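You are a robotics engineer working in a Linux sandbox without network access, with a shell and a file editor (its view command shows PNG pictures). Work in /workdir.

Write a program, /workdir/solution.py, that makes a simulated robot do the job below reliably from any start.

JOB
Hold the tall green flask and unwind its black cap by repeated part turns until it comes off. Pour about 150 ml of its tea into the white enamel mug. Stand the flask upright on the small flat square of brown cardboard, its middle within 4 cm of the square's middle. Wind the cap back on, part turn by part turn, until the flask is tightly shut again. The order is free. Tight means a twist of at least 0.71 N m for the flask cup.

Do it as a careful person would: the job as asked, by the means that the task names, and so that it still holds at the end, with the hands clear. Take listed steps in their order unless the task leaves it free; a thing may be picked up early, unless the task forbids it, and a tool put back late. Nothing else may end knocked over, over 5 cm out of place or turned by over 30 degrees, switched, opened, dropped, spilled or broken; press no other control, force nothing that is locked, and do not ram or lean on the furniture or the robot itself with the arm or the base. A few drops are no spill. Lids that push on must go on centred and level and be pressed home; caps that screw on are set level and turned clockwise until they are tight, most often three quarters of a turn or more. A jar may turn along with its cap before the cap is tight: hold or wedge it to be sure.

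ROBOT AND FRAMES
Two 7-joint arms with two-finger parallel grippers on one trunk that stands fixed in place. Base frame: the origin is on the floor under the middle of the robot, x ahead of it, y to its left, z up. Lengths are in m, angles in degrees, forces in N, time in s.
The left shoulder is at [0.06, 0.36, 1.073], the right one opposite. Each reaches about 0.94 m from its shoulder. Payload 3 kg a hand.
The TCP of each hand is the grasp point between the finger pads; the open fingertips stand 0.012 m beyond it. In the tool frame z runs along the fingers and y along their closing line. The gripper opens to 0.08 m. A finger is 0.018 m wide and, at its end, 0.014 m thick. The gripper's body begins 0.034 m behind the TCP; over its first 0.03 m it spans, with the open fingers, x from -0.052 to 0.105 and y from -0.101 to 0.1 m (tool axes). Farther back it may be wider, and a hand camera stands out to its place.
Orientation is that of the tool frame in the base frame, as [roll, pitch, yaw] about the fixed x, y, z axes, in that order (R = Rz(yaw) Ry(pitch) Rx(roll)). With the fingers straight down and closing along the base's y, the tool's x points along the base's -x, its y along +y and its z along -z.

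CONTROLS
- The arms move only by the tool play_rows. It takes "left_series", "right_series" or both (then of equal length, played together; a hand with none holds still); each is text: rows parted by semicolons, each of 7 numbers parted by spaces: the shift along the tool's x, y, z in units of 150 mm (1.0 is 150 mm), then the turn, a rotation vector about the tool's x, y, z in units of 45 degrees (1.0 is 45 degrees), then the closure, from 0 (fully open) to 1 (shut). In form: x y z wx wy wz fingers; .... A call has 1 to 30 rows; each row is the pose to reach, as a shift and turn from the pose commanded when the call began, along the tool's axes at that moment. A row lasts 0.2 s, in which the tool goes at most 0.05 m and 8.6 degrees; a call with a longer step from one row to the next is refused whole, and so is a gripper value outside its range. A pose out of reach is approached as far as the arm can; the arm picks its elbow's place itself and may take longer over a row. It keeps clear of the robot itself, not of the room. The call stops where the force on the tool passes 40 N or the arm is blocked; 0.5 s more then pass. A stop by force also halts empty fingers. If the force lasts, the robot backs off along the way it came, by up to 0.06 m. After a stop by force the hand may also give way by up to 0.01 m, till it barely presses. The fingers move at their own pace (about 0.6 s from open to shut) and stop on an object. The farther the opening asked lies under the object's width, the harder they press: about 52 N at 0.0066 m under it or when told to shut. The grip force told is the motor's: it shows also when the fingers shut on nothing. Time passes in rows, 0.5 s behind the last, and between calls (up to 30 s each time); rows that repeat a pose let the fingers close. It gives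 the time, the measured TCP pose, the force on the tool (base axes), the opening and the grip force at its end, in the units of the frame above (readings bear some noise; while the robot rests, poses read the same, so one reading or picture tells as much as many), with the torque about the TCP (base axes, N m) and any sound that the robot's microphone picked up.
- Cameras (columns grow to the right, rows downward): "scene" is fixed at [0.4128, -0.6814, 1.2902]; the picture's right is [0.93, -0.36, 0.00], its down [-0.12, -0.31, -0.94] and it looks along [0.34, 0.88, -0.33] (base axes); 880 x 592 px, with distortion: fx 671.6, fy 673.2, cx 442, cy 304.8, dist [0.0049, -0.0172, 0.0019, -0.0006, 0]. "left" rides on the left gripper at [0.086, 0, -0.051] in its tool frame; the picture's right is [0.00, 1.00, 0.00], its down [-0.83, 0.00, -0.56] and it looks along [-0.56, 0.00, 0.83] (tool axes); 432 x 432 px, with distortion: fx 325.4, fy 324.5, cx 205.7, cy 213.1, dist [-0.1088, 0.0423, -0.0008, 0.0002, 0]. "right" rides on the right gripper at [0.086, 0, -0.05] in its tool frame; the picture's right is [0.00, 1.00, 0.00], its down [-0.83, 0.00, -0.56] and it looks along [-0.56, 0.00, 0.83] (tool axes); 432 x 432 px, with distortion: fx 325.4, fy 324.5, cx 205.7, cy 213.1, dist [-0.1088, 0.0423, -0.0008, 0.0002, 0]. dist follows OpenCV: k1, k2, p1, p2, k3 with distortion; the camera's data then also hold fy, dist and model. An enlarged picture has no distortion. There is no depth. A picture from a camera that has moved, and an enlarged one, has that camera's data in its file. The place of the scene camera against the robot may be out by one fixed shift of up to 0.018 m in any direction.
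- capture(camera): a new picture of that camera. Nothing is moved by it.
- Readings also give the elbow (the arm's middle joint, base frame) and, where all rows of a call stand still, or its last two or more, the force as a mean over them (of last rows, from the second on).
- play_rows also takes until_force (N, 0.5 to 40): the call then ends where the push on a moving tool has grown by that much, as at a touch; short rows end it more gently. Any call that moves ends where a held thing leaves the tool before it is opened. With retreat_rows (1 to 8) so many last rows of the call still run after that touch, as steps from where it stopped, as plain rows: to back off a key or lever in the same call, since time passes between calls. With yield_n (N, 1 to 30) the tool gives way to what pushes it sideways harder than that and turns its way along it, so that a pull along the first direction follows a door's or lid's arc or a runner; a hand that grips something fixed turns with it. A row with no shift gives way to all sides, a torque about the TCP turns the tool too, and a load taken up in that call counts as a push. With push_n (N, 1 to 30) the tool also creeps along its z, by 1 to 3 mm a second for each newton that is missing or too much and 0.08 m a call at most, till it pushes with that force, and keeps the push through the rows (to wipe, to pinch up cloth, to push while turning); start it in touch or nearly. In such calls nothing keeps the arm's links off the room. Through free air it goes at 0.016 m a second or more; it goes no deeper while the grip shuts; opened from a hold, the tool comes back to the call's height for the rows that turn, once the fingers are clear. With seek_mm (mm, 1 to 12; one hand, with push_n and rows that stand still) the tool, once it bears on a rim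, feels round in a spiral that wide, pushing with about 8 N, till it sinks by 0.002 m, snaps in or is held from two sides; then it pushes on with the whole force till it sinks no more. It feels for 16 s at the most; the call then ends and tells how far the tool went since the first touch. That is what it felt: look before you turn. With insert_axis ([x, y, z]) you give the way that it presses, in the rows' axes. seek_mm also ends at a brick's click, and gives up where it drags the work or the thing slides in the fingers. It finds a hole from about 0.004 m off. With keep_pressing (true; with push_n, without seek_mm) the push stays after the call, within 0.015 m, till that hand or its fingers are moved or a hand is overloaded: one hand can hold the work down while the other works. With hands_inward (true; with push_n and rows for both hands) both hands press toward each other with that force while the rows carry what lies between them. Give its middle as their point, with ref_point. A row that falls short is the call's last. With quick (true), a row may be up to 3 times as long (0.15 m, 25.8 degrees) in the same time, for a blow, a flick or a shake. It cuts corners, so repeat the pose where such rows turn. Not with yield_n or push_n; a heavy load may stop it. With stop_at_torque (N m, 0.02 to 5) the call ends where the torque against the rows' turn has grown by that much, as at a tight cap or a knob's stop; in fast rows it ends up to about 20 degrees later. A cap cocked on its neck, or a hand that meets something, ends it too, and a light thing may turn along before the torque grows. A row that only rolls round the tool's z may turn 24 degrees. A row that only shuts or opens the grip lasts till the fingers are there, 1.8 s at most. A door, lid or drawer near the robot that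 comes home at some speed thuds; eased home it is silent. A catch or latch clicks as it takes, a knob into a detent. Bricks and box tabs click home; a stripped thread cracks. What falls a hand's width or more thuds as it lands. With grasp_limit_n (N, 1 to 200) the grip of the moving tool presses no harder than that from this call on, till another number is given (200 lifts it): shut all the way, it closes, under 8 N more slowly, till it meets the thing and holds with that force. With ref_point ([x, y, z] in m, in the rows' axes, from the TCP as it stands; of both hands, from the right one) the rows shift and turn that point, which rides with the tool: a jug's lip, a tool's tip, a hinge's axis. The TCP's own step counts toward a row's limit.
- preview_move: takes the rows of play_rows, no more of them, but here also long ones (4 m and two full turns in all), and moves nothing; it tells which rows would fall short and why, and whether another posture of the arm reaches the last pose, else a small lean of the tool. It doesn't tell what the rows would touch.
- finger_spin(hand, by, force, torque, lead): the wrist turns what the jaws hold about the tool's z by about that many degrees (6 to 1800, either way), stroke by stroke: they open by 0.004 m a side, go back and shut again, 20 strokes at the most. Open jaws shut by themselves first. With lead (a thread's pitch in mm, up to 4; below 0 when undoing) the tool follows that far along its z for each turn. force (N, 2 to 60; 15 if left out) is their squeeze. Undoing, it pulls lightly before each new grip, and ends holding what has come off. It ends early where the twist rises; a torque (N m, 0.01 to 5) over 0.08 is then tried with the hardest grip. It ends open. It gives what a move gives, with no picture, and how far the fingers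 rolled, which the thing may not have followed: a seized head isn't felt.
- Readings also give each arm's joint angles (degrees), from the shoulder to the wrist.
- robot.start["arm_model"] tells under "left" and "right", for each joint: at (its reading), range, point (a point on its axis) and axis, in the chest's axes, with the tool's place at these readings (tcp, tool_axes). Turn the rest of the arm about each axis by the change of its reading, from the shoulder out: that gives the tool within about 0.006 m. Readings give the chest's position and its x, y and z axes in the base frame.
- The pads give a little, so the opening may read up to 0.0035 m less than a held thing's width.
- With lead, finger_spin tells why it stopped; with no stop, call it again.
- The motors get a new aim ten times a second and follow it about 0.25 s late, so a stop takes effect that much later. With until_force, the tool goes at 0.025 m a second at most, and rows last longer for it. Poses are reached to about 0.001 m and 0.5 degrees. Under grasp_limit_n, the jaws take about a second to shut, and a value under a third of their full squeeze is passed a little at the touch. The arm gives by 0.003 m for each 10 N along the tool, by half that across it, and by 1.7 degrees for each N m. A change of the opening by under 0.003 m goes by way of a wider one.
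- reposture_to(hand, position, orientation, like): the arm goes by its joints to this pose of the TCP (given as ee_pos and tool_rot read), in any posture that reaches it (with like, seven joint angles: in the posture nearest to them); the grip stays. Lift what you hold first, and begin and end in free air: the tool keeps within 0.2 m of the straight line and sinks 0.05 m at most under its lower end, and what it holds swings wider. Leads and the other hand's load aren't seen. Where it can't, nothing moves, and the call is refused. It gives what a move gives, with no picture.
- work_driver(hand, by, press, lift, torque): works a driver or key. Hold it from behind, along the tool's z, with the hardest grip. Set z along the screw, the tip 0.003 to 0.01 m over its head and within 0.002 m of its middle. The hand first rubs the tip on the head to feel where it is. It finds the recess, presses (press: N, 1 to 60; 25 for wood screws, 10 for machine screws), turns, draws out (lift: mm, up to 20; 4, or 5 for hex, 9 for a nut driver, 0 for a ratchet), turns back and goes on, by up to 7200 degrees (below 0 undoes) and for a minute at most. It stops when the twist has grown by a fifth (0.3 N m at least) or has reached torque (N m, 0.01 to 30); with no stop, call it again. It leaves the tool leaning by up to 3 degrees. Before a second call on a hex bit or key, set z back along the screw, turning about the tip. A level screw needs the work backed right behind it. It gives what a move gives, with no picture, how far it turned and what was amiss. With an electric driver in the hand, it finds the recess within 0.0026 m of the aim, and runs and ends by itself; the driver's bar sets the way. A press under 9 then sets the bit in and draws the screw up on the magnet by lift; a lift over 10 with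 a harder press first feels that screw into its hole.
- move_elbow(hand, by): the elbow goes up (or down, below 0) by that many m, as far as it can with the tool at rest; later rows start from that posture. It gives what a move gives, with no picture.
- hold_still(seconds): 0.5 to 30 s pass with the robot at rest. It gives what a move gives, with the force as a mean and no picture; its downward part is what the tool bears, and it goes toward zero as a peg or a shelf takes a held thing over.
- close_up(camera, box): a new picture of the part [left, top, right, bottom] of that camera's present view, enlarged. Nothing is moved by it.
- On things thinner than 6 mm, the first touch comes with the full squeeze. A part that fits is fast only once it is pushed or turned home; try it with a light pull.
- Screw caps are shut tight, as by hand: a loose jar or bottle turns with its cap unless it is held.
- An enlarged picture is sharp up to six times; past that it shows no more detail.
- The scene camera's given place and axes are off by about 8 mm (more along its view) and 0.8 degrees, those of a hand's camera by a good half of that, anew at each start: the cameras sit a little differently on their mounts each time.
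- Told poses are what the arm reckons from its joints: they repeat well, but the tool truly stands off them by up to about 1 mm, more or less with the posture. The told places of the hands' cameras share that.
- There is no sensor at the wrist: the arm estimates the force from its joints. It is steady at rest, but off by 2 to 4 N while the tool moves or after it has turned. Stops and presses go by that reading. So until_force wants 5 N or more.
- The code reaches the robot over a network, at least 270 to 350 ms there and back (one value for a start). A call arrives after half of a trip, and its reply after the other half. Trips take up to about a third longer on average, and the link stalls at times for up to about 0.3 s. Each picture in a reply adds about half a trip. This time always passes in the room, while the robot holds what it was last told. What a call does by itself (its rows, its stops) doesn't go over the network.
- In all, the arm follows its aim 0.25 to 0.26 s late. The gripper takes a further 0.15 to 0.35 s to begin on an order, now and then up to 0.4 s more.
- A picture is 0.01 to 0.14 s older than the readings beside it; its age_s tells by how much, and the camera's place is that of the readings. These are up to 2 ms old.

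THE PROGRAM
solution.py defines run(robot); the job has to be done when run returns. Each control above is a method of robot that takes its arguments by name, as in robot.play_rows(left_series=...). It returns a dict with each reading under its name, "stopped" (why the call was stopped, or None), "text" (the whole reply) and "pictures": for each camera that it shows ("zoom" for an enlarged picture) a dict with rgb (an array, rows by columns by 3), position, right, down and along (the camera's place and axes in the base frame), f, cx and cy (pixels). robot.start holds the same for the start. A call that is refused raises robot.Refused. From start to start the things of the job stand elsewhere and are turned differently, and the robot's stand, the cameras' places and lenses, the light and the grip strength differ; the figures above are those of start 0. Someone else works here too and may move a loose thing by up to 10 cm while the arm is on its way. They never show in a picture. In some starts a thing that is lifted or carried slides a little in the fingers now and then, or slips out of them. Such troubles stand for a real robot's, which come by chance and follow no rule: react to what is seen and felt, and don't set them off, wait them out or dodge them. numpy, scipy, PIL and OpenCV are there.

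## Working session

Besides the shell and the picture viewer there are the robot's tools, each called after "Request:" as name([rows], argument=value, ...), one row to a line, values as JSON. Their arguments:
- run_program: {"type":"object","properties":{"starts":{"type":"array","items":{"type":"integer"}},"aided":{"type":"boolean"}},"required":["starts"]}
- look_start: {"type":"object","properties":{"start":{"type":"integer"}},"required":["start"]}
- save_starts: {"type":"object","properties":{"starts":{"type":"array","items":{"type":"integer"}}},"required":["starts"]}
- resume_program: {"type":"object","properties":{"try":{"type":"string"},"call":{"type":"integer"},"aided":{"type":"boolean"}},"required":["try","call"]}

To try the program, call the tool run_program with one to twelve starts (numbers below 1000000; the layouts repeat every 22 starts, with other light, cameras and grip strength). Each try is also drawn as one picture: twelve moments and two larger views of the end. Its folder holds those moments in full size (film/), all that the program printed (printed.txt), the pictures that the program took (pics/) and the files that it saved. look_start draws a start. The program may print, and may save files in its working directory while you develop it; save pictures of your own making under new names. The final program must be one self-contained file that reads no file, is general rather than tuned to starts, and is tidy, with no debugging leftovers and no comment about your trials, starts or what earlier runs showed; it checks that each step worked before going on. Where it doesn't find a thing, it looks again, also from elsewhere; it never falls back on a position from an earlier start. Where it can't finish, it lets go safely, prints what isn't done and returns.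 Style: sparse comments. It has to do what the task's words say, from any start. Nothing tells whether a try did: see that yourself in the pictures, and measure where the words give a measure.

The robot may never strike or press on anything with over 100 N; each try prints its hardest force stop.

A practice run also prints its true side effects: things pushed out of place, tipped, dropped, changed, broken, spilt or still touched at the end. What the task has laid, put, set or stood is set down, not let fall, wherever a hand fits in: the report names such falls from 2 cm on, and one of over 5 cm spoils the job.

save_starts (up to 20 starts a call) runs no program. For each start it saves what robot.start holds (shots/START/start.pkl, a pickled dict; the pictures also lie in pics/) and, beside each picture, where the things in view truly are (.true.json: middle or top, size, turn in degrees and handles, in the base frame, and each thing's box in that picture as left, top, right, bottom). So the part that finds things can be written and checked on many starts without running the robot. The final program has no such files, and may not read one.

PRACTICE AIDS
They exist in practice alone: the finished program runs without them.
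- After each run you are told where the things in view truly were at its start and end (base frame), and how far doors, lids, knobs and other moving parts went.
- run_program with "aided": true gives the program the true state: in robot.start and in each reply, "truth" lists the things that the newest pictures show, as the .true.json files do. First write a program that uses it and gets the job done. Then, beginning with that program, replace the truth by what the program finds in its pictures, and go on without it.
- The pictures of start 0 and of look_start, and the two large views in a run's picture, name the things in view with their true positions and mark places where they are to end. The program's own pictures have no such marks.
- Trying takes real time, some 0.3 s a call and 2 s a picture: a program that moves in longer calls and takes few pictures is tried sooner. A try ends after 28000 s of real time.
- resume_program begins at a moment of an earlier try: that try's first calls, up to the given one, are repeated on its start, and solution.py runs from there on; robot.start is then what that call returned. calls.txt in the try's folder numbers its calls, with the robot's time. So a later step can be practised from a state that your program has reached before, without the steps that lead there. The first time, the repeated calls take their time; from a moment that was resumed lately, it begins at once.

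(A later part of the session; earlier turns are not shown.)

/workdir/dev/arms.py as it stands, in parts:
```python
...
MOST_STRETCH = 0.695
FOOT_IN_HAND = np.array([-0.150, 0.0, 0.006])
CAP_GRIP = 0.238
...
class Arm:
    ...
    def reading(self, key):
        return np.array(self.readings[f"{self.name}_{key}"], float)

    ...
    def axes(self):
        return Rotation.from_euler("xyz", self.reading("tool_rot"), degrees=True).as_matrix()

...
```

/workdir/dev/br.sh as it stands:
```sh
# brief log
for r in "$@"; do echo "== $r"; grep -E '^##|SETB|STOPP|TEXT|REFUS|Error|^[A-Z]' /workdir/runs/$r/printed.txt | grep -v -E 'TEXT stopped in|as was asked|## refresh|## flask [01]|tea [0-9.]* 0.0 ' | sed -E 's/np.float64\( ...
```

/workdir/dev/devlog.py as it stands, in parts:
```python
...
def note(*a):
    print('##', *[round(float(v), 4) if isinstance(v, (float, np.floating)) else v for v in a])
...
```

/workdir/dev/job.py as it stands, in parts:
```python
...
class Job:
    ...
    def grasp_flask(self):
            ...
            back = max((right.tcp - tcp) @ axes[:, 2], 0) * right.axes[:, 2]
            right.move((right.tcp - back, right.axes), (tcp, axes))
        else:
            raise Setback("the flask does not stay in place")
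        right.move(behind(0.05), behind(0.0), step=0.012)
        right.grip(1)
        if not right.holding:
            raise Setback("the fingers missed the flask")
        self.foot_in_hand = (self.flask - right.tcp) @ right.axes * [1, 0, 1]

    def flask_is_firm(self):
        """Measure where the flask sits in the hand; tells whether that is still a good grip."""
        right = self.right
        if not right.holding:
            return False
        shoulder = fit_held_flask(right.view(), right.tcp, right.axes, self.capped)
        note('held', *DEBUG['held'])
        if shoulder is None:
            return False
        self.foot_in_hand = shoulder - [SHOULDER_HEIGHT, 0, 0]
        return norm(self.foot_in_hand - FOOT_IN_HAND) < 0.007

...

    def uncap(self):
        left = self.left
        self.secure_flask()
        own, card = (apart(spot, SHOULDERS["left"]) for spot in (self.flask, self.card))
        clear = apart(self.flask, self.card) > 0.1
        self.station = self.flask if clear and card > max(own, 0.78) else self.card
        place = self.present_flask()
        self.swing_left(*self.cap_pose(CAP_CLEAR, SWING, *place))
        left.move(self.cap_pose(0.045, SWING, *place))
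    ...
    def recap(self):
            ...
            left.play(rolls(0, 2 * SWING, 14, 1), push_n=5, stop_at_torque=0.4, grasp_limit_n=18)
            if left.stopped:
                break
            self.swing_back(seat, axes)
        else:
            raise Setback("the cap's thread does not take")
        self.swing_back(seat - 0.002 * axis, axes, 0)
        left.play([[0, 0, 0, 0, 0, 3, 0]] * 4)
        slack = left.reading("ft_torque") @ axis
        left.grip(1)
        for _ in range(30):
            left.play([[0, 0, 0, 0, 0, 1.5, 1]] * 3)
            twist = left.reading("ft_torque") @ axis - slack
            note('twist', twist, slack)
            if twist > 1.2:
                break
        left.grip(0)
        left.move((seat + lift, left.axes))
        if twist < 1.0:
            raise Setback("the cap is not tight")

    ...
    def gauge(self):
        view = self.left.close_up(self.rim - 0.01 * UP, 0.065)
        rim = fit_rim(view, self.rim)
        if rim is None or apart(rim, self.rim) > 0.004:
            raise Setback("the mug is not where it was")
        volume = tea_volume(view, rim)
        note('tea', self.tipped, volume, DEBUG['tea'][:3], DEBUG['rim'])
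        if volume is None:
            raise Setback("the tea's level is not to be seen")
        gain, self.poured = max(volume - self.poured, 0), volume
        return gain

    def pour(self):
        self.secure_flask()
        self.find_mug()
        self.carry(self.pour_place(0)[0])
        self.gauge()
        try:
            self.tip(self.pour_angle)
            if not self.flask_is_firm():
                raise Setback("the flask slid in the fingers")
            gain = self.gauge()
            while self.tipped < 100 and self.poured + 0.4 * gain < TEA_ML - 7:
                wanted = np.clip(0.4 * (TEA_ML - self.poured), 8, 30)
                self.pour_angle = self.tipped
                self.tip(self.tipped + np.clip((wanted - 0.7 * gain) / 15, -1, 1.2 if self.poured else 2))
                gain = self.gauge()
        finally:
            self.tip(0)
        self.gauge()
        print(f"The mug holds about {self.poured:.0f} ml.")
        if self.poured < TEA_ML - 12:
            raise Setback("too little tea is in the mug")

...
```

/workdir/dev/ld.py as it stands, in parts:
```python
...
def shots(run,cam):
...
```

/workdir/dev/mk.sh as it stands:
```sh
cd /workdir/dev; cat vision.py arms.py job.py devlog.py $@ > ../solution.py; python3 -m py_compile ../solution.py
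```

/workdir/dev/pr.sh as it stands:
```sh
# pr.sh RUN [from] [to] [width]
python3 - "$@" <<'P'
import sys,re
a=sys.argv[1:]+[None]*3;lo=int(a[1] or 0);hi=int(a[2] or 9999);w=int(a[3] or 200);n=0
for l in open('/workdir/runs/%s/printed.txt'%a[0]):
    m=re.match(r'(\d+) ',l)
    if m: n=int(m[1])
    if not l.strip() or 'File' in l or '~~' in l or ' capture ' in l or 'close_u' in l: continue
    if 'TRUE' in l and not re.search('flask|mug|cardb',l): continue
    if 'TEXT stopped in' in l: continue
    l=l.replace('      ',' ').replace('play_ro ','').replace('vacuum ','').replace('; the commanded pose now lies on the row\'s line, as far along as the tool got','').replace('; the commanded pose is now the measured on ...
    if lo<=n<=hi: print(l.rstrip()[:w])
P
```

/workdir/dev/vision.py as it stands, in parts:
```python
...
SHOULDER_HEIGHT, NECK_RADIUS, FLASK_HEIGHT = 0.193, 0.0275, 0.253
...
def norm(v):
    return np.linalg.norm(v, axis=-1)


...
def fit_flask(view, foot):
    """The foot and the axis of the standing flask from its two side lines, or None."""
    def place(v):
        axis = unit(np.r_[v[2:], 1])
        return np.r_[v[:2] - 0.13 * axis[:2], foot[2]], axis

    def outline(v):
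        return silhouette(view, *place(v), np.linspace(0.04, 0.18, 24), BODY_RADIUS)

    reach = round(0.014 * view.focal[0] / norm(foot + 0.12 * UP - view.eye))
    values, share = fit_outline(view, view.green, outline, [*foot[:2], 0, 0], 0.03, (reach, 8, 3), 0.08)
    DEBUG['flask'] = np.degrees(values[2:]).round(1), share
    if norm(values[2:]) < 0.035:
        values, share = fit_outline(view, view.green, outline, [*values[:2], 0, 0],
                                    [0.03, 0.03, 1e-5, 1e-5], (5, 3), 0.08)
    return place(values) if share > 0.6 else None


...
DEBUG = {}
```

```bash
cd /workdir; W=70 sh dev/br.sh 017_start1 017_start20 017_start16; grep '## end' runs/017*/printed.txt
```

```text
== 017_start1
STEP survey None None None
STEP uncap [ 0.63 -0.11 0.8 ] [ 0.796 -0.136 0.879] [ 0.854 -0.02 0.80|flask 2 (([ 0.6327, -0.1135, 0.8 ]), ([ 0., -0., 1.])) (([0.2, 0.1]), |rest 0.0|lean 2|held [42.9 0.5 5.2] 0.86 0.27|pull 0.0006|pull 0.0016|pull -0.0|pull 0.0009|pull 0.005|held [42.4 0. 6. ] 0.74 0.33|seat [ 0.2431 0.0003 -0.0018]
STEP pour [ 0.6327 -0.1135 0.8 ] [ 0.796 -0.136 0.879] [ 0.854 -0.02 0|held [42.4 0. 6. ] 0.74 0.33|mug [ 0.797 -0.1344 0.8792] [0.96]|held [42.7 -0.3 5.8] 0.7 0.3|held [41.9 -0.6 5.8] 0.8 0.29|tea 84.0 4.9017 (0.0755, 0.37, 31) 0.6333|tea 85.2 41.6642 (0.067, 0.5, 35) 0.625|tea 85.4844 73.525 (0.0605, 0.62, 37) 0.625|tea 85.9976 78.4267 (0.0595, 0.61, 39) 0.6667|tea 87.1976 117.6401 (0.0515, 0.55, 37) 0.6583|tea 86.2306 134.7959 (0.048, 0.66, 36) 0.65|tea 85.9633 139.6976 (0.047, 0.72, 31) 0.625|tea 86.2679 139.6976 (0.047, 0.7, 35) 0.6667|tea 86.8012 142.1484 (0.0465, 0.74, 26) 0.625|tea 0 149.5009 (0.045, 0.37, 45) 0.9417|The mug holds about 150 ml.
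STEP recap [ 0.6327 -0.1135 0.8 ] [ 0.797 -0.1344 0.8792] [ 0.854 -0.0|held [38.5 -0.4 4.6] 0.85 0.3|held [38.7 -0.3 3.9] 0.85 0.32|rest -0.0|lean 2|held [38.8 -0.6 4.3] 0.85 0.33|seated -0.0015| STOPPED stopped in row 3 (left hand): the torque grew by the amount a|twist 0.3013 0.0358|twist 0.6094 0.0358|twist 0.7487 0.0358|twist 0.8654 0.0358|twist 1.0168 0.0358|twist 1.1221 0.0358|twist 1.0436 0.0358|twist 1.0257 0.0358|twist 1.1148 0.0358|twist 1.2315 0.0358
STEP stand [ 0.6327 -0.1135 0.8 ] [ 0.797 -0.1344 0.8792] [ 0.854 -0.0|held [37.7 -0.5 3.6] 0.62 0.06|held [34.6 -0.2 3.3] 0.56 0.06|SETBACK the flask slid in the fingers|held [34.7 -0.1 3.3] 0.62 0.06|flask 2 (([ 0.6959, -0.0737, 0.8 ]), ([ 0., -0., 1.])) (([0.6, 0.5]), |held [44. -0.2 5.1] 0.78 0.26|held [44.6 -0.4 5.1] 0.86 0.28|held [44. -0.6 5.2] 0.86 0.25|end (([ 0.8556, -0.0161, 0.804 ]), ([ 0., -0., 1.])) [ 0.858 -0.016 0.|
== 017_start20
STEP survey None None None
STEP uncap [ 0.56 -0.46 0.8 ] [ 0.504 -0.554 0.879] [ 0.452 -0.412 0.8|flask 2 (([ 0.5746, -0.4651, 0.8 ]), ([0., 0., 1.])) (([0.2, 0.1]), 0.|held [41. -0.4 4.6] 0.62 0.09|held [42.3 -1.1 4.2] 0.72 0.1|rest 0.0013|lean 14|held [42.9 -0.6 5. ] 0.82 0.12|pull 0.0016|pull 0.0021|pull 0.0016|pull 0.0013|pull 0.0043|held [42.4 -0.2 5.8] 0.85 0.22|seat [ 0.242 -0.0008 -0.0007]
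STEP pour [ 0.5746 -0.4651 0.8 ] [ 0.504 -0.554 0.879] [ 0.452 -0.412 |held [42.4 -0.3 5.8] 0.85 0.22|mug [ 0.5025 -0.5521 0.8816] [0.92]|held [42.9 -0.3 5.5] 0.82 0.26|held [42.4 -1.2 5.8] 0.86 0.2|tea 84.0 12.2542 (0.073, 0.2, 31) 0.6083|tea 85.2 34.3117 (0.0685, 0.58, 33) 0.6167|tea 86.1706 71.0742 (0.061, 0.6, 37) 0.5833|tea 86.4551 105.3859 (0.054, 0.7, 41) 0.6083|tea 86.0436 117.6401 (0.0515, 0.76, 41) 0.575|tea 86.3346 122.5417 (0.0505, 0.71, 41) 0.5917|tea 86.8381 132.3451 (0.0485, 0.66, 35) 0.5583|tea 86.914 139.6976 (0.047, 0.74, 31) 0.5583|tea 87.1042 147.0501 (0.0455, 0.66, 34) 0.5583|tea 0 161.7551 (0.0425, 0.44, 45) 0.8083|The mug holds about 162 ml.
STEP recap [ 0.5746 -0.4651 0.8 ] [ 0.5025 -0.5521 0.8816] [ 0.452 -0.|held [38.5 -0.4 5.5] 0.82 0.27|held [31.8 -0.3 6.1] 0.75 0.26|SETBACK the flask slid in the fingers|held [31.8 -0.2 6.1] 0.75 0.27|flask 2 (([ 0.4514, -0.4134, 0.8 ]), ([-0., 0., 1.])) (([0.4, 1. ]), 0|rest 0.004|lean 14|held [46.6 -0.1 3.3] 0.74 0.2|seated -0.001| STOPPED stopped in row 4 (left hand): the torque grew by the amount a|twist 0.4669 -0.0053|twist 0.7453 -0.0053|twist 0.9571 -0.0053|twist 0.7544 -0.0053|twist 1.0873 -0.0053|twist 0.9136 -0.0053|twist 1.1203 -0.0053|twist 1.3275 -0.0053
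STEP stand [ 0.4514 -0.4134 0.8 ] [ 0.5025 -0.5521 0.8816] [ 0.452 -0.|held [46. -0.6 4.1] 0.72 0.14|end (([ 0.4525, -0.4117, 0.804 ]), ([0.0304, 0.0336, 0.999 ])) [ 0.454|
== 017_start16
STEP survey None None None
STEP uncap [ 0.87 -0.02 0.8 ] [ 0.804 -0.138 0.879] [ 0.712 -0.006 0.8|flask 2 (([ 0.8786, -0.022 , 0.8 ]), ([0.0239, 0.0331, 0.9992])) (([1.|held [52. 0. 2.] 0.0 0.05|SETBACK the flask slid in the fingers|held [52. 0. 2.] 0.0 0.05|flask 2 (([ 0.8046, -0.0109, 0.8 ]), ([ 0., -0., 1.])) (([ 0.6, -0. ])|held [43.5 0.5 6. ] 0.92 0.29|held [42.7 0.6 5.6] 0.79 0.26|rest 0.0006|lean 2|held [43.2 0.4 5.9] 0.79 0.26|pull 0.0016|pull 0.0016|pull 0.0018|pull 0.0018|pull 0.0045|held [42.7 0.1 6. ] 0.74 0.34|seat [ 0.2423 -0.0004 0.0001]
STEP pour [ 0.8046 -0.0109 0.8 ] [ 0.804 -0.138 0.879] [ 0.712 -0.006 |held [42.6 0.1 5.9] 0.74 0.34|mug [ 0.7967 -0.1356 0.8806] [0.88]|held [42.3 0.2 5.8] 0.76 0.32|held [41.9 -0.2 6.5] 0.72 0.3|tea 84.0 4.9017 (0.0745, 0.45, 31) 0.6667|tea 85.2 44.115 (0.0665, 0.63, 35) 0.6333|tea 85.37 71.0742 (0.061, 0.63, 37) 0.65|tea 86.1119 93.1317 (0.0565, 0.72, 39) 0.6167|tea 86.5991 110.2876 (0.053, 0.66, 41) 0.6417|tea 86.8575 129.8943 (0.049, 0.68, 43) 0.6167|tea 86.4787 142.1484 (0.0465, 0.72, 43) 0.6333|tea 0 154.4026 (0.044, 0.42, 45) 0.8833|The mug holds about 154 ml.
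STEP recap [ 0.8046 -0.0109 0.8 ] [ 0.7967 -0.1356 0.8806] [ 0.712 -0.|held [42.6 0.1 5.8] 0.74 0.33|held [42.1 0.4 5.3] 0.72 0.35|rest 0.0006|lean 2|held [42.7 -0. 5.8] 0.74 0.34|seated -0.0005| STOPPED stopped in row 4 (left hand): the torque grew by the amount a|twist 0.5236 -0.0685|twist 0.6131 -0.0685|twist 0.712 -0.0685|twist 0.8239 -0.0685|twist 0.8508 -0.0685|twist 0.6479 -0.0685|twist 0.4715 -0.0685|twist 0.7099 -0.0685|twist 0.881 -0.0685|twist 1.025 -0.0685|twist 1.0001 -0.0685|twist 1.0396 -0.0685|twist 1.1201 -0.0685|twist 1.1901 -0.0685|twist 1.2783 -0.0685
STEP stand [ 0.8046 -0.0109 0.8 ] [ 0.7967 -0.1356 0.8806] [ 0.712 -0.|held [42.2 0.2 6.6] 0.72 0.26|end (([0.7126, 0.0028, 0.804 ]), ([ 0., -0., 1.])) [ 0.712 -0.004 0.80|
runs/017_start1/printed.txt:## end (array([ 0.8556, -0.0161,  0.804 ]), array([ 0., -0.,  1.])) [ 0.858 -0.016  0.804] 0.2159
runs/017_start16/printed.txt:## end (array([0.7126, 0.0028, 0.804 ]), array([ 0., -0.,  1.])) [ 0.712 -0.004  0.804] 0.1686
runs/017_start20/printed.txt:## end (array([ 0.4525, -0.4117,  0.804 ]), array([0.0304, 0.0336, 0.999 ])) [ 0.454 -0.41   0.804] 0.1353
```

View /workdir/runs/017_start16/film.png

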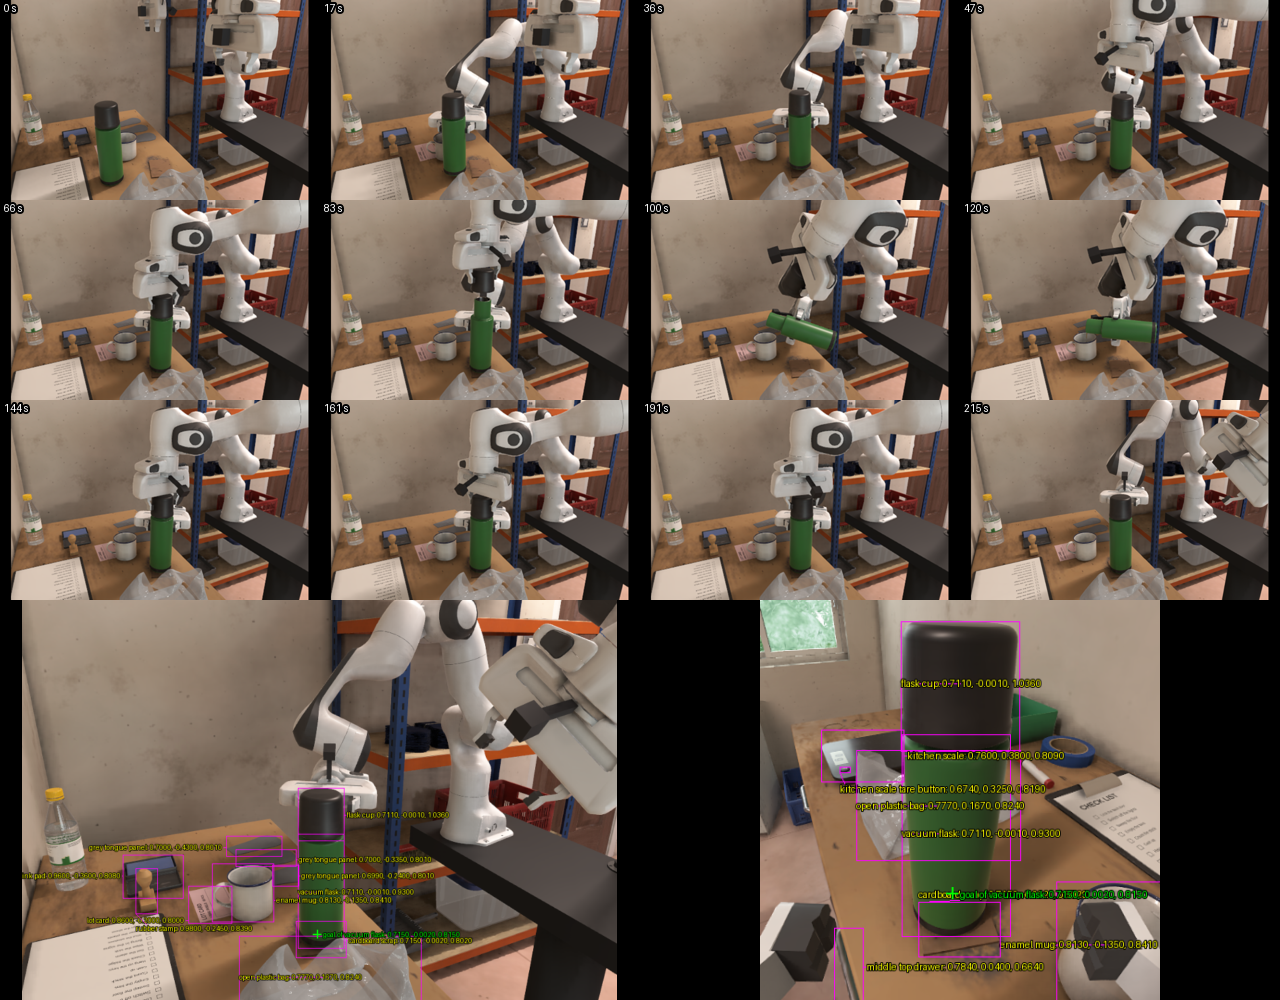

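```bash
cd /workdir; sh dev/pr.sh 017_start16 0 14 170; cd dev; python3 - <<'P'
from ld import *
for r in ('017_start16','017_start1','017_start20'):
    S=shots(r,'right');print(r,[(n[:3]) for n,*_ in S])
P
```

```text
 TRUE flask [0.881, -0.02, 0.926] -69.0 0
 TRUE enamel mug [0.813, -0.135, 0.841] 0.0 1
 TRUE cardboard scrap [0.711, -0.002, 0.802] 74.0 0
 TRUE flask cup [0.881, -0.02, 1.032] -70.0 0
## STEP survey None None None
## STEP uncap [ 0.87 -0.02  0.8 ] [ 0.804 -0.138  0.879] [ 0.712 -0.006  0.804]
1 repostu  R t4.8 [0.744,-0.1826,1.1099] [-73.5,-89.7,-54.5] F[-0.8,0.3,1.5] T[-0.3,-0.02,-0.41] gap 0.0801 0 q[-2,16,8,114,120,56,41]
## flask 0 (array([ 0.8785, -0.0205,  0.8   ]), array([0.0552, 0.0823, 0.9951])) (array([3.2, 4.7]), np.float64(0.9375))
## refresh None [0.42] None 0.5268
3  R t7.6 [0.7983,-0.1143,0.9902] [75.7,-89.6,154.6] F[0.0,-2.1,2.2] T[-0.3,-0.01,-0.26] gap 0.0801 0 q[1,37,12,98,128,53,28]
## flask 1 (array([ 0.8818, -0.0177,  0.8   ]), array([ 0., -0.,  1.])) (array([1. , 0.8]), np.float64(0.9166666666666666))
## refresh None [0.25] None 0.0426
5  R t10.0 [0.8395,-0.0686,0.9498] [-127.7,-89.9,-2.2] F[-0.6,-0.5,0.9] T[-0.18,-0.24,-0.4] gap 0.0801 0 q[6,50,12,82,128,48,29]
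## flask 2 (array([ 0.8786, -0.022 ,  0.8   ]), array([0.0239, 0.0331, 0.9992])) (array([1.4, 1.9]), np.float64(0.7291666666666666))
## refresh None [0.19] None 0.0002
7  R t12.7 [0.878,-0.0216,0.9504] [-177.8,-87.4,48.6] F[0.8,-1.5,1.2] T[-0.28,-0.17,-0.34] gap 0.0801 0 q[12,60,11,63,122,39,38]
8  R t14.7 [0.878,-0.0221,0.9506] [179.7,-87.6,51.1] F[-0.6,-3.2,5.8] T[-0.32,0.08,-0.56] gap 0.0731 60 q[12,60,11,63,123,39,38]
 TRUE flask [0.88, -0.019, 0.927] -70.0 0 inhand [-23.4  -0.4   4.7]
 TRUE flask cup [0.88, -0.019, 1.032] -70.0 0
9  R t16.7 [0.7982,-0.0187,0.9665] [122.6,-89.9,115.9] F[-0.1,-2.5,-6.1] T[-0.21,-0.11,-0.37] gap 0.0731 59 q[8,46,13,88,123,51,31]
 TRUE flask [0.8, -0.015, 0.943] -62.0 2 inhand [-23.5  -0.4   4.1]
 TRUE flask cup [0.798, -0.018, 1.048] -62.0 2
 TRUE flask [0.8, -0.014, 0.943] -62.0 2 inhand [-23.5  -1.    5. ]
 TRUE flask cup [0.798, -0.017, 1.049] -62.0 2
## held [52.  0.  2.] 0.0 0.05
SETBACK the flask slid in the fingers
 TRUE flask [0.801, -0.014, 0.944] -62.0 2 inhand [-22.5  -0.1   5.5]
## held [52.  0.  2.] 0.0 0.05
12 {'until_force': 8} R t21.2 [0.7992,-0.0185,0.9509] [122.3,-90.0,116.2] F[2.2,-0.4,-1.4] T[-0.34,0.11,0.34] gap 0.0731 59 q[8,47,13,87,123,52,30]
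 STOPPED stopped in row 12 (right hand): the force on the tool changed by as much as was asked
 TRUE flask [0.801, -0.014, 0.928] -62.0 2 inhand [-22.9  -0.8   4.8]
 TRUE flask cup [0.799, -0.017, 1.033] -62.0 2
13  R t22.7 [0.799,-0.0193,0.9512] [114.2,-90.0,124.3] F[1.5,-0.5,3.8] T[-0.42,0.18,0.27] gap 0.0801 0 q[8,47,13,87,123,52,30]
 TRUE flask [0.804, -0.011, 0.926] -62.0 0
 TRUE flask cup [0.804, -0.011, 1.032] -62.0 0
14  R t25.1 [0.7538,-0.091,0.951] [117.5,-90.0,120.9] F[0.7,0.3,2.1] T[-0.22,0.21,0.12] gap 0.0801 0 q[1,38,13,104,122,60,27]
017_start16 ['002', '005', '007', '013', '014', '019', '021', '026', '029', '032', '056', '057', '062', '066', '104', '107', '110', '156', '162']
017_start1 ['002', '005', '007', '013', '036', '037', '042', '046', '089', '092', '095', '136', '138', '140', '145', '147', '152', '154', '156', '162']
017_start20 ['002', '005', '007', '012', '015', '019', '042', '043', '048', '052', '095', '098', '099', '104', '106', '112', '150', '157']
```

```bash
cd /workdir; cat > dev/sl.py <<'P'
import sys,re,numpy as np
for r in sys.argv[1:]:
    last={};call='';out=[]
    for l in open(f'/workdir/runs/{r}/printed.txt'):
        m=re.match(r'(\d+) (\w+) .*? ([LR]) t([\d.]+)',l)
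        if m: call=f'{m[1]}{m[3]}@{m[4]}'
        m=re.search(r'TRUE (vacuum flask|flask cup|enamel mug|cardboard scrap) (\[.*?\]) (\S+) (\S+) (inhand \[(.*)\])?',l)
        if not m: continue
        k=m[1].split()[1]
        if k in('mug','scrap'):
            v=np.array(eval(m[2]))*1000
        elif m[6]: v=np.array(m[6].split(),float)
        else: last.pop(k,None);continue
        if k in last and np.linalg.norm(v-last[k])>2.6: out.append(f'{call} {k} {(v-last[k]).round(0)} tilt {m[4]}')
        last[k]=v
    print(r,' | '.join(out))
P
python3 dev/sl.py $(ls runs | grep -E '^01[5-7]'); sh dev/pr.sh 017_start16 104 127 230 | grep -v -E 'cardb|mug|STOPP' | sed -E 's/q\[[^]]*\]//; s/\{[^}]*\}//'
```

```text
015_start0 
015_start17 
015_start9 24L@41.9 flask [-0.  0.  4.] tilt 1 | 26L@47.5 cup [ 3. -0.  2.] tilt 0 | 48R@88.4 flask [ 2. -1. -6.] tilt 0
016_start11 36R@71.8 flask [-5.  0. -0.] tilt 1 | 76R@111.9 flask [-5.  1. -0.] tilt 1
016_start17 30L@65.2 cup [0. 0. 3.] tilt 39
016_start4 98L@157.7 cup [-0.  0. -3.] tilt 1
016_start6 9R@17.4 flask [-3.  0.  2.] tilt 2
017_start1 71R@104.7 flask [-4. -1. -2.] tilt 0 | 112R@184.6 flask [-4. -0.  1.] tilt 0
017_start16 
017_start20 75R@109.6 flask [-5.  0.  0.] tilt 0 | 78R@112.7 flask [-7. -1. -0.] tilt 1 | 99L@150.8 cup [ 0.  0. -3.] tilt 14
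104  L t172.0 [0.7048,-0.0018,1.042] [178.6,0.8,76.4] F[0.0,1.1,1.1] T[0.2,-0.05,-0.7] gap 0.0718 16  | R F[0.8,1.2,-4.5] T[-0.24,0.22,0.52] 0.0728
 TRUE flask [0.708, -0.004, 0.931] -59.0 1 inhand [-23.9   0.2   5.9]
 TRUE flask cup [0.705, -0.003, 1.037] -1.0 1 inhand [-1.   0.4  5. ]
105  L t174.1 [0.7048,-0.0019,1.0433] [179.0,1.6,103.6] F[-0.5,1.2,-0.7] T[-0.02,0.18,-0.07] gap 0.0801 0  | R F[-0.4,2.0,-5.4] T[-0.1,0.17,-0.26] 0.0728
 TRUE flask [0.708, -0.004, 0.931] -60.0 1 inhand [-24.   -0.1   5.7]
 TRUE flask cup [0.706, -0.003, 1.037] -3.0 1
106  L t175.7 [0.7046,-0.0023,1.0432] [179.0,1.6,100.6] F[0.0,2.4,0.7] T[-0.3,0.17,-0.08] gap 0.0801 0  | R F[-0.8,1.5,-5.9] T[-0.02,0.18,-0.24] 0.0728
107  L t177.7 [0.7043,-0.0018,1.0431] [179.0,1.6,100.6] F[1.3,0.6,0.3] T[-0.05,0.26,-0.09] gap 0.0715 59  | R F[-1.7,2.9,-4.6] T[-0.13,0.19,-0.26] 0.0728
 TRUE flask [0.708, -0.003, 0.931] -60.0 2 inhand [-24.1  -0.4   6.5]
 TRUE flask cup [0.705, -0.003, 1.037] -3.0 2 inhand [-1.1  0.4  6.1]
108  L t179.1 [0.7046,-0.0019,1.0431] [179.0,1.7,99.7] F[0.9,-0.6,0.0] T[-0.1,0.15,0.45] gap 0.0715 59  | R F[-1.0,3.0,-3.5] T[-0.28,0.33,-0.66] 0.0728
 TRUE flask [0.708, -0.004, 0.931] -61.0 2 inhand [-24.1  -0.3   5.7]
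## twist 0.5236 -0.0685
109  L t180.6 [0.7043,-0.0018,1.0431] [179.0,1.6,98.6] F[1.3,-0.6,-0.5] T[-0.01,0.29,0.54] gap 0.0715 58  | R F[-0.3,2.0,-4.6] T[-0.21,0.16,-0.77] 0.0728
 TRUE flask [0.708, -0.003, 0.931] -61.0 2 inhand [-24.1  -0.5   6.6]
 TRUE flask cup [0.705, -0.003, 1.037] -5.0 2 inhand [-1.1  0.4  6.1]
## twist 0.6131 -0.0685
110  L t182.0 [0.7045,-0.0018,1.0431] [179.1,1.6,97.1] F[-0.2,0.7,0.0] T[-0.1,0.06,0.64] gap 0.0715 59  | R F[0.6,1.8,-4.8] T[-0.15,0.18,-0.8] 0.0728
 TRUE flask cup [0.705, -0.003, 1.037] -6.0 2 inhand [-1.1  0.3  6.1]
## twist 0.712 -0.0685
111  L t183.5 [0.7044,-0.0019,1.0431] [179.0,1.4,95.9] F[-1.0,-0.4,0.2] T[-0.08,0.22,0.75] gap 0.0715 59  | R F[1.5,2.1,-4.0] T[-0.02,0.24,-0.8] 0.0728
 TRUE flask cup [0.705, -0.003, 1.037] -7.0 2 inhand [-1.   0.4  6.1]
## twist 0.8239 -0.0685
112  L t185.0 [0.7048,-0.0017,1.043] [179.1,1.5,94.3] F[-1.6,0.8,0.2] T[-0.06,0.06,0.78] gap 0.0715 59  | R F[0.3,3.0,-3.9] T[-0.09,0.24,-0.98] 0.0728
 TRUE flask [0.708, -0.003, 0.931] -62.0 2 inhand [-24.1  -0.6   6.8]
 TRUE flask cup [0.705, -0.003, 1.037] -9.0 2 inhand [-1.2  0.   6. ]
## twist 0.8508 -0.0685
113  L t186.5 [0.7048,-0.0016,1.043] [179.1,1.4,92.4] F[-1.1,0.4,1.1] T[0.01,0.0,0.58] gap 0.0715 59  | R F[0.1,0.5,-4.0] T[0.01,0.15,-0.72] 0.0723
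 TRUE flask [0.708, -0.003, 0.931] -64.0 1 inhand [-24.3  -0.5   6.7]
 TRUE flask cup [0.705, -0.003, 1.037] -11.0 1 inhand [-1.3  0.   6. ]
## twist 0.6479 -0.0685
114  L t187.9 [0.7043,-0.0014,1.0431] [178.7,1.2,90.7] F[-0.9,2.0,0.5] T[0.02,0.24,0.4] gap 0.0715 59  | R F[-1.6,0.9,-3.0] T[-0.03,0.2,-0.76] 0.0718
 TRUE flask [0.708, -0.003, 0.931] -66.0 2 inhand [-24.1  -0.9   7.1]
 TRUE flask cup [0.705, -0.003, 1.037] -12.0 2 inhand [-1.5  0.5  6.1]
## twist 0.4715 -0.0685
115  L t189.4 [0.7045,-0.0016,1.0431] [178.7,1.2,89.7] F[0.3,2.3,0.6] T[0.05,0.2,0.64] gap 0.0715 59  | R F[-0.7,-0.2,-3.2] T[-0.01,0.22,-0.86] 0.0718
 TRUE flask [0.708, -0.003, 0.931] -67.0 2 inhand [-24.1  -1.    7.5]
 TRUE flask cup [0.705, -0.003, 1.037] -13.0 2 inhand [-1.3  0.4  6.1]
## twist 0.7099 -0.0685
116  L t190.9 [0.7046,-0.0013,1.0431] [178.8,1.1,88.3] F[0.1,2.3,0.4] T[-0.04,0.11,0.81] gap 0.0715 59  | R F[0.4,0.3,-2.3] T[-0.12,0.36,-0.95] 0.0718
 TRUE flask [0.709, -0.002, 0.931] -67.0 2 inhand [-24.1  -0.6   8.8]
 TRUE flask cup [0.705, -0.003, 1.037] -15.0 2 inhand [-1.6  0.3  6.1]
## twist 0.881 -0.0685
117  L t192.3 [0.7046,-0.0016,1.0431] [178.7,0.9,86.9] F[1.2,2.1,0.2] T[0.18,0.14,0.96] gap 0.0715 59  | R F[-0.5,0.5,-2.7] T[0.06,0.31,-1.08] 0.0718
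 TRUE flask [0.709, -0.003, 0.931] -68.0 2 inhand [-24.1  -0.    8. ]
 TRUE flask cup [0.705, -0.003, 1.037] -16.0 2 inhand [-1.3  0.3  6.1]
## twist 1.025 -0.0685
118  L t193.8 [0.7047,-0.0013,1.0431] [178.7,0.9,85.6] F[0.5,1.4,0.9] T[0.0,0.13,0.93] gap 0.0715 60  | R F[-0.5,-0.2,-3.4] T[0.07,0.22,-1.09] 0.0718
 TRUE flask [0.709, -0.002, 0.931] -68.0 2 inhand [-24.1  -0.5   8.7]
 TRUE flask cup [0.705, -0.003, 1.037] -17.0 2 inhand [-1.6  0.3  6.1]
## twist 1.0001 -0.0685
119  L t195.3 [0.7042,-0.0015,1.0432] [178.5,0.9,84.3] F[1.8,2.4,0.7] T[0.07,0.23,0.97] gap 0.0715 59  | R F[-1.5,0.4,-3.2] T[0.05,0.15,-1.23] 0.0718
 TRUE flask cup [0.705, -0.003, 1.037] -19.0 2 inhand [-1.3  0.8  6.2]
## twist 1.0396 -0.0685
120  L t196.7 [0.7044,-0.0014,1.0431] [178.6,0.9,83.0] F[1.2,1.9,2.2] T[-0.01,0.12,1.05] gap 0.0715 59  | R F[-0.5,1.6,-2.0] T[-0.07,0.18,-1.34] 0.0718
 TRUE flask cup [0.705, -0.003, 1.037] -20.0 2 inhand [-1.4  0.6  6.1]
## twist 1.1201 -0.0685
121  L t198.1 [0.7044,-0.0018,1.043] [178.6,0.7,81.8] F[2.2,3.1,1.1] T[0.05,0.23,1.12] gap 0.0715 59  | R F[-1.7,-0.5,-1.9] T[-0.01,0.21,-1.36] 0.0718
 TRUE flask [0.709, -0.003, 0.931] -68.0 2 inhand [-24.1  -0.1   8. ]
 TRUE flask cup [0.705, -0.003, 1.037] -21.0 2 inhand [-1.   0.6  6. ]
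## twist 1.1901 -0.0685
122  L t199.6 [0.7041,-0.0017,1.0431] [178.5,0.7,80.2] F[1.2,2.3,0.4] T[0.03,0.08,1.21] gap 0.0715 59  | R F[-1.3,-0.4,-1.6] T[-0.04,0.21,-1.37] 0.0718
 TRUE flask cup [0.705, -0.003, 1.037] -23.0 2 inhand [-1.1  0.9  6.1]
## twist 1.2783 -0.0685
123  L t200.9 [0.7039,-0.0026,1.0428] [178.6,0.8,78.2] F[0.0,0.4,-0.1] T[0.01,0.17,0.04] gap 0.0801 0  | R F[-1.9,2.7,-2.0] T[-0.11,0.44,-0.25] 0.0718
 TRUE flask [0.708, -0.001, 0.931] -66.0 2 inhand [-24.   -0.4   8.2]
 TRUE flask cup [0.705, -0.002, 1.037] -21.0 2
124  L t202.3 [0.7025,0.0009,1.1257] [178.6,0.8,78.2] F[-1.7,1.2,1.0] T[0.1,-0.09,-0.13] gap 0.0801 0  | R F[0.0,3.5,-4.4] T[-0.02,0.27,-0.18] 0.0718
 TRUE flask [0.708, -0.002, 0.931] -66.0 2 inhand [-24.   -0.6   7.6]
## STEP stand [ 0.8046 -0.0109  0.8   ] [ 0.7967 -0.1356  0.8806] [ 0.712 -0.006  0.804]
125  L t205.3 [0.5825,0.2467,1.1548] [141.0,-10.3,20.4] F[-0.7,-0.4,-0.3] T[0.25,0.18,0.06] gap 0.0801 0  | R F[-0.9,-0.8,-3.0] T[-0.21,0.22,-0.17] 0.0718
 TRUE flask [0.708, -0.001, 0.931] -66.0 2 inhand [-24.   -1.    8.5]
## refresh [ 0.7987 -0.1396  0.879 ] [0.56] None 0.09
## held [42.2  0.2  6.6] 0.72 0.26
```

```bash
cd /workdir/dev; python3 - <<'P'
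s=open('vision.py').read()
s=s.replace("    if norm(values[2:]) < 0.035:","    if norm(values[2:]) < 0.04 or share < 0.9:")
open('vision.py','w').write(s)
s=open('arms.py').read()
s=s.replace("[-0.150, 0.0, 0.006]","[-0.147, 0.0, 0.006]")
open('arms.py','w').write(s)
s=open('job.py').read()
s=s.replace('''        self.foot_in_hand = (self.flask - right.tcp) @ right.axes * [1, 0, 1]
''','''        self.foot_in_hand, self.grip_seen = FOOT_IN_HAND, False
        self.flask_is_firm()
''')
s=s.replace('''        if shoulder is None:
            return False
        self.foot_in_hand = shoulder - [SHOULDER_HEIGHT, 0, 0]
        return norm(self.foot_in_hand - FOOT_IN_HAND) < 0.007''','''        if shoulder is None:
            return not self.grip_seen
        self.foot_in_hand, self.grip_seen = shoulder - [SHOULDER_HEIGHT, 0, 0], True
        return norm(self.foot_in_hand - FOOT_IN_HAND) < 0.009''')
s=s.replace('''        slack = left.reading("ft_torque") @ axis
''','''        slack = self.twist()
''').replace('''left.reading("ft_torque") @ axis - slack''','self.twist() - slack').replace("twist > 1.2:","twist > 1.15:").replace("twist < 1.0:","twist < 0.95:")
s=s.replace("[[0, 0, 0, 0, 0, 1.5, 1]] * 3","[[0, 0, 0, 0, 0, 2, 1]] * 3")
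s=s.replace('''    def uncap(self):''','''    def twist(self):
        """The torque between the two hands about the flask's axis."""
        return (self.left.reading("ft_torque") - self.right.reading("ft_torque")) @ self.right.axes[:, 0] / 2

    def uncap(self):''')
s=s.replace("note('twist', twist, slack)","note('tw', round(twist, 2))").replace("note('tea', self.tipped, volume, DEBUG['tea'][:3], DEBUG['rim'])","note('tea', round(self.tipped, 1), volume and round(volume), DEBUG['tea'][1])")
s=s.replace("TEA_ML - 7:","TEA_ML - 9:")
open('job.py','w').write(s)
P
sh mk.sh
```

```text
(no output)
```

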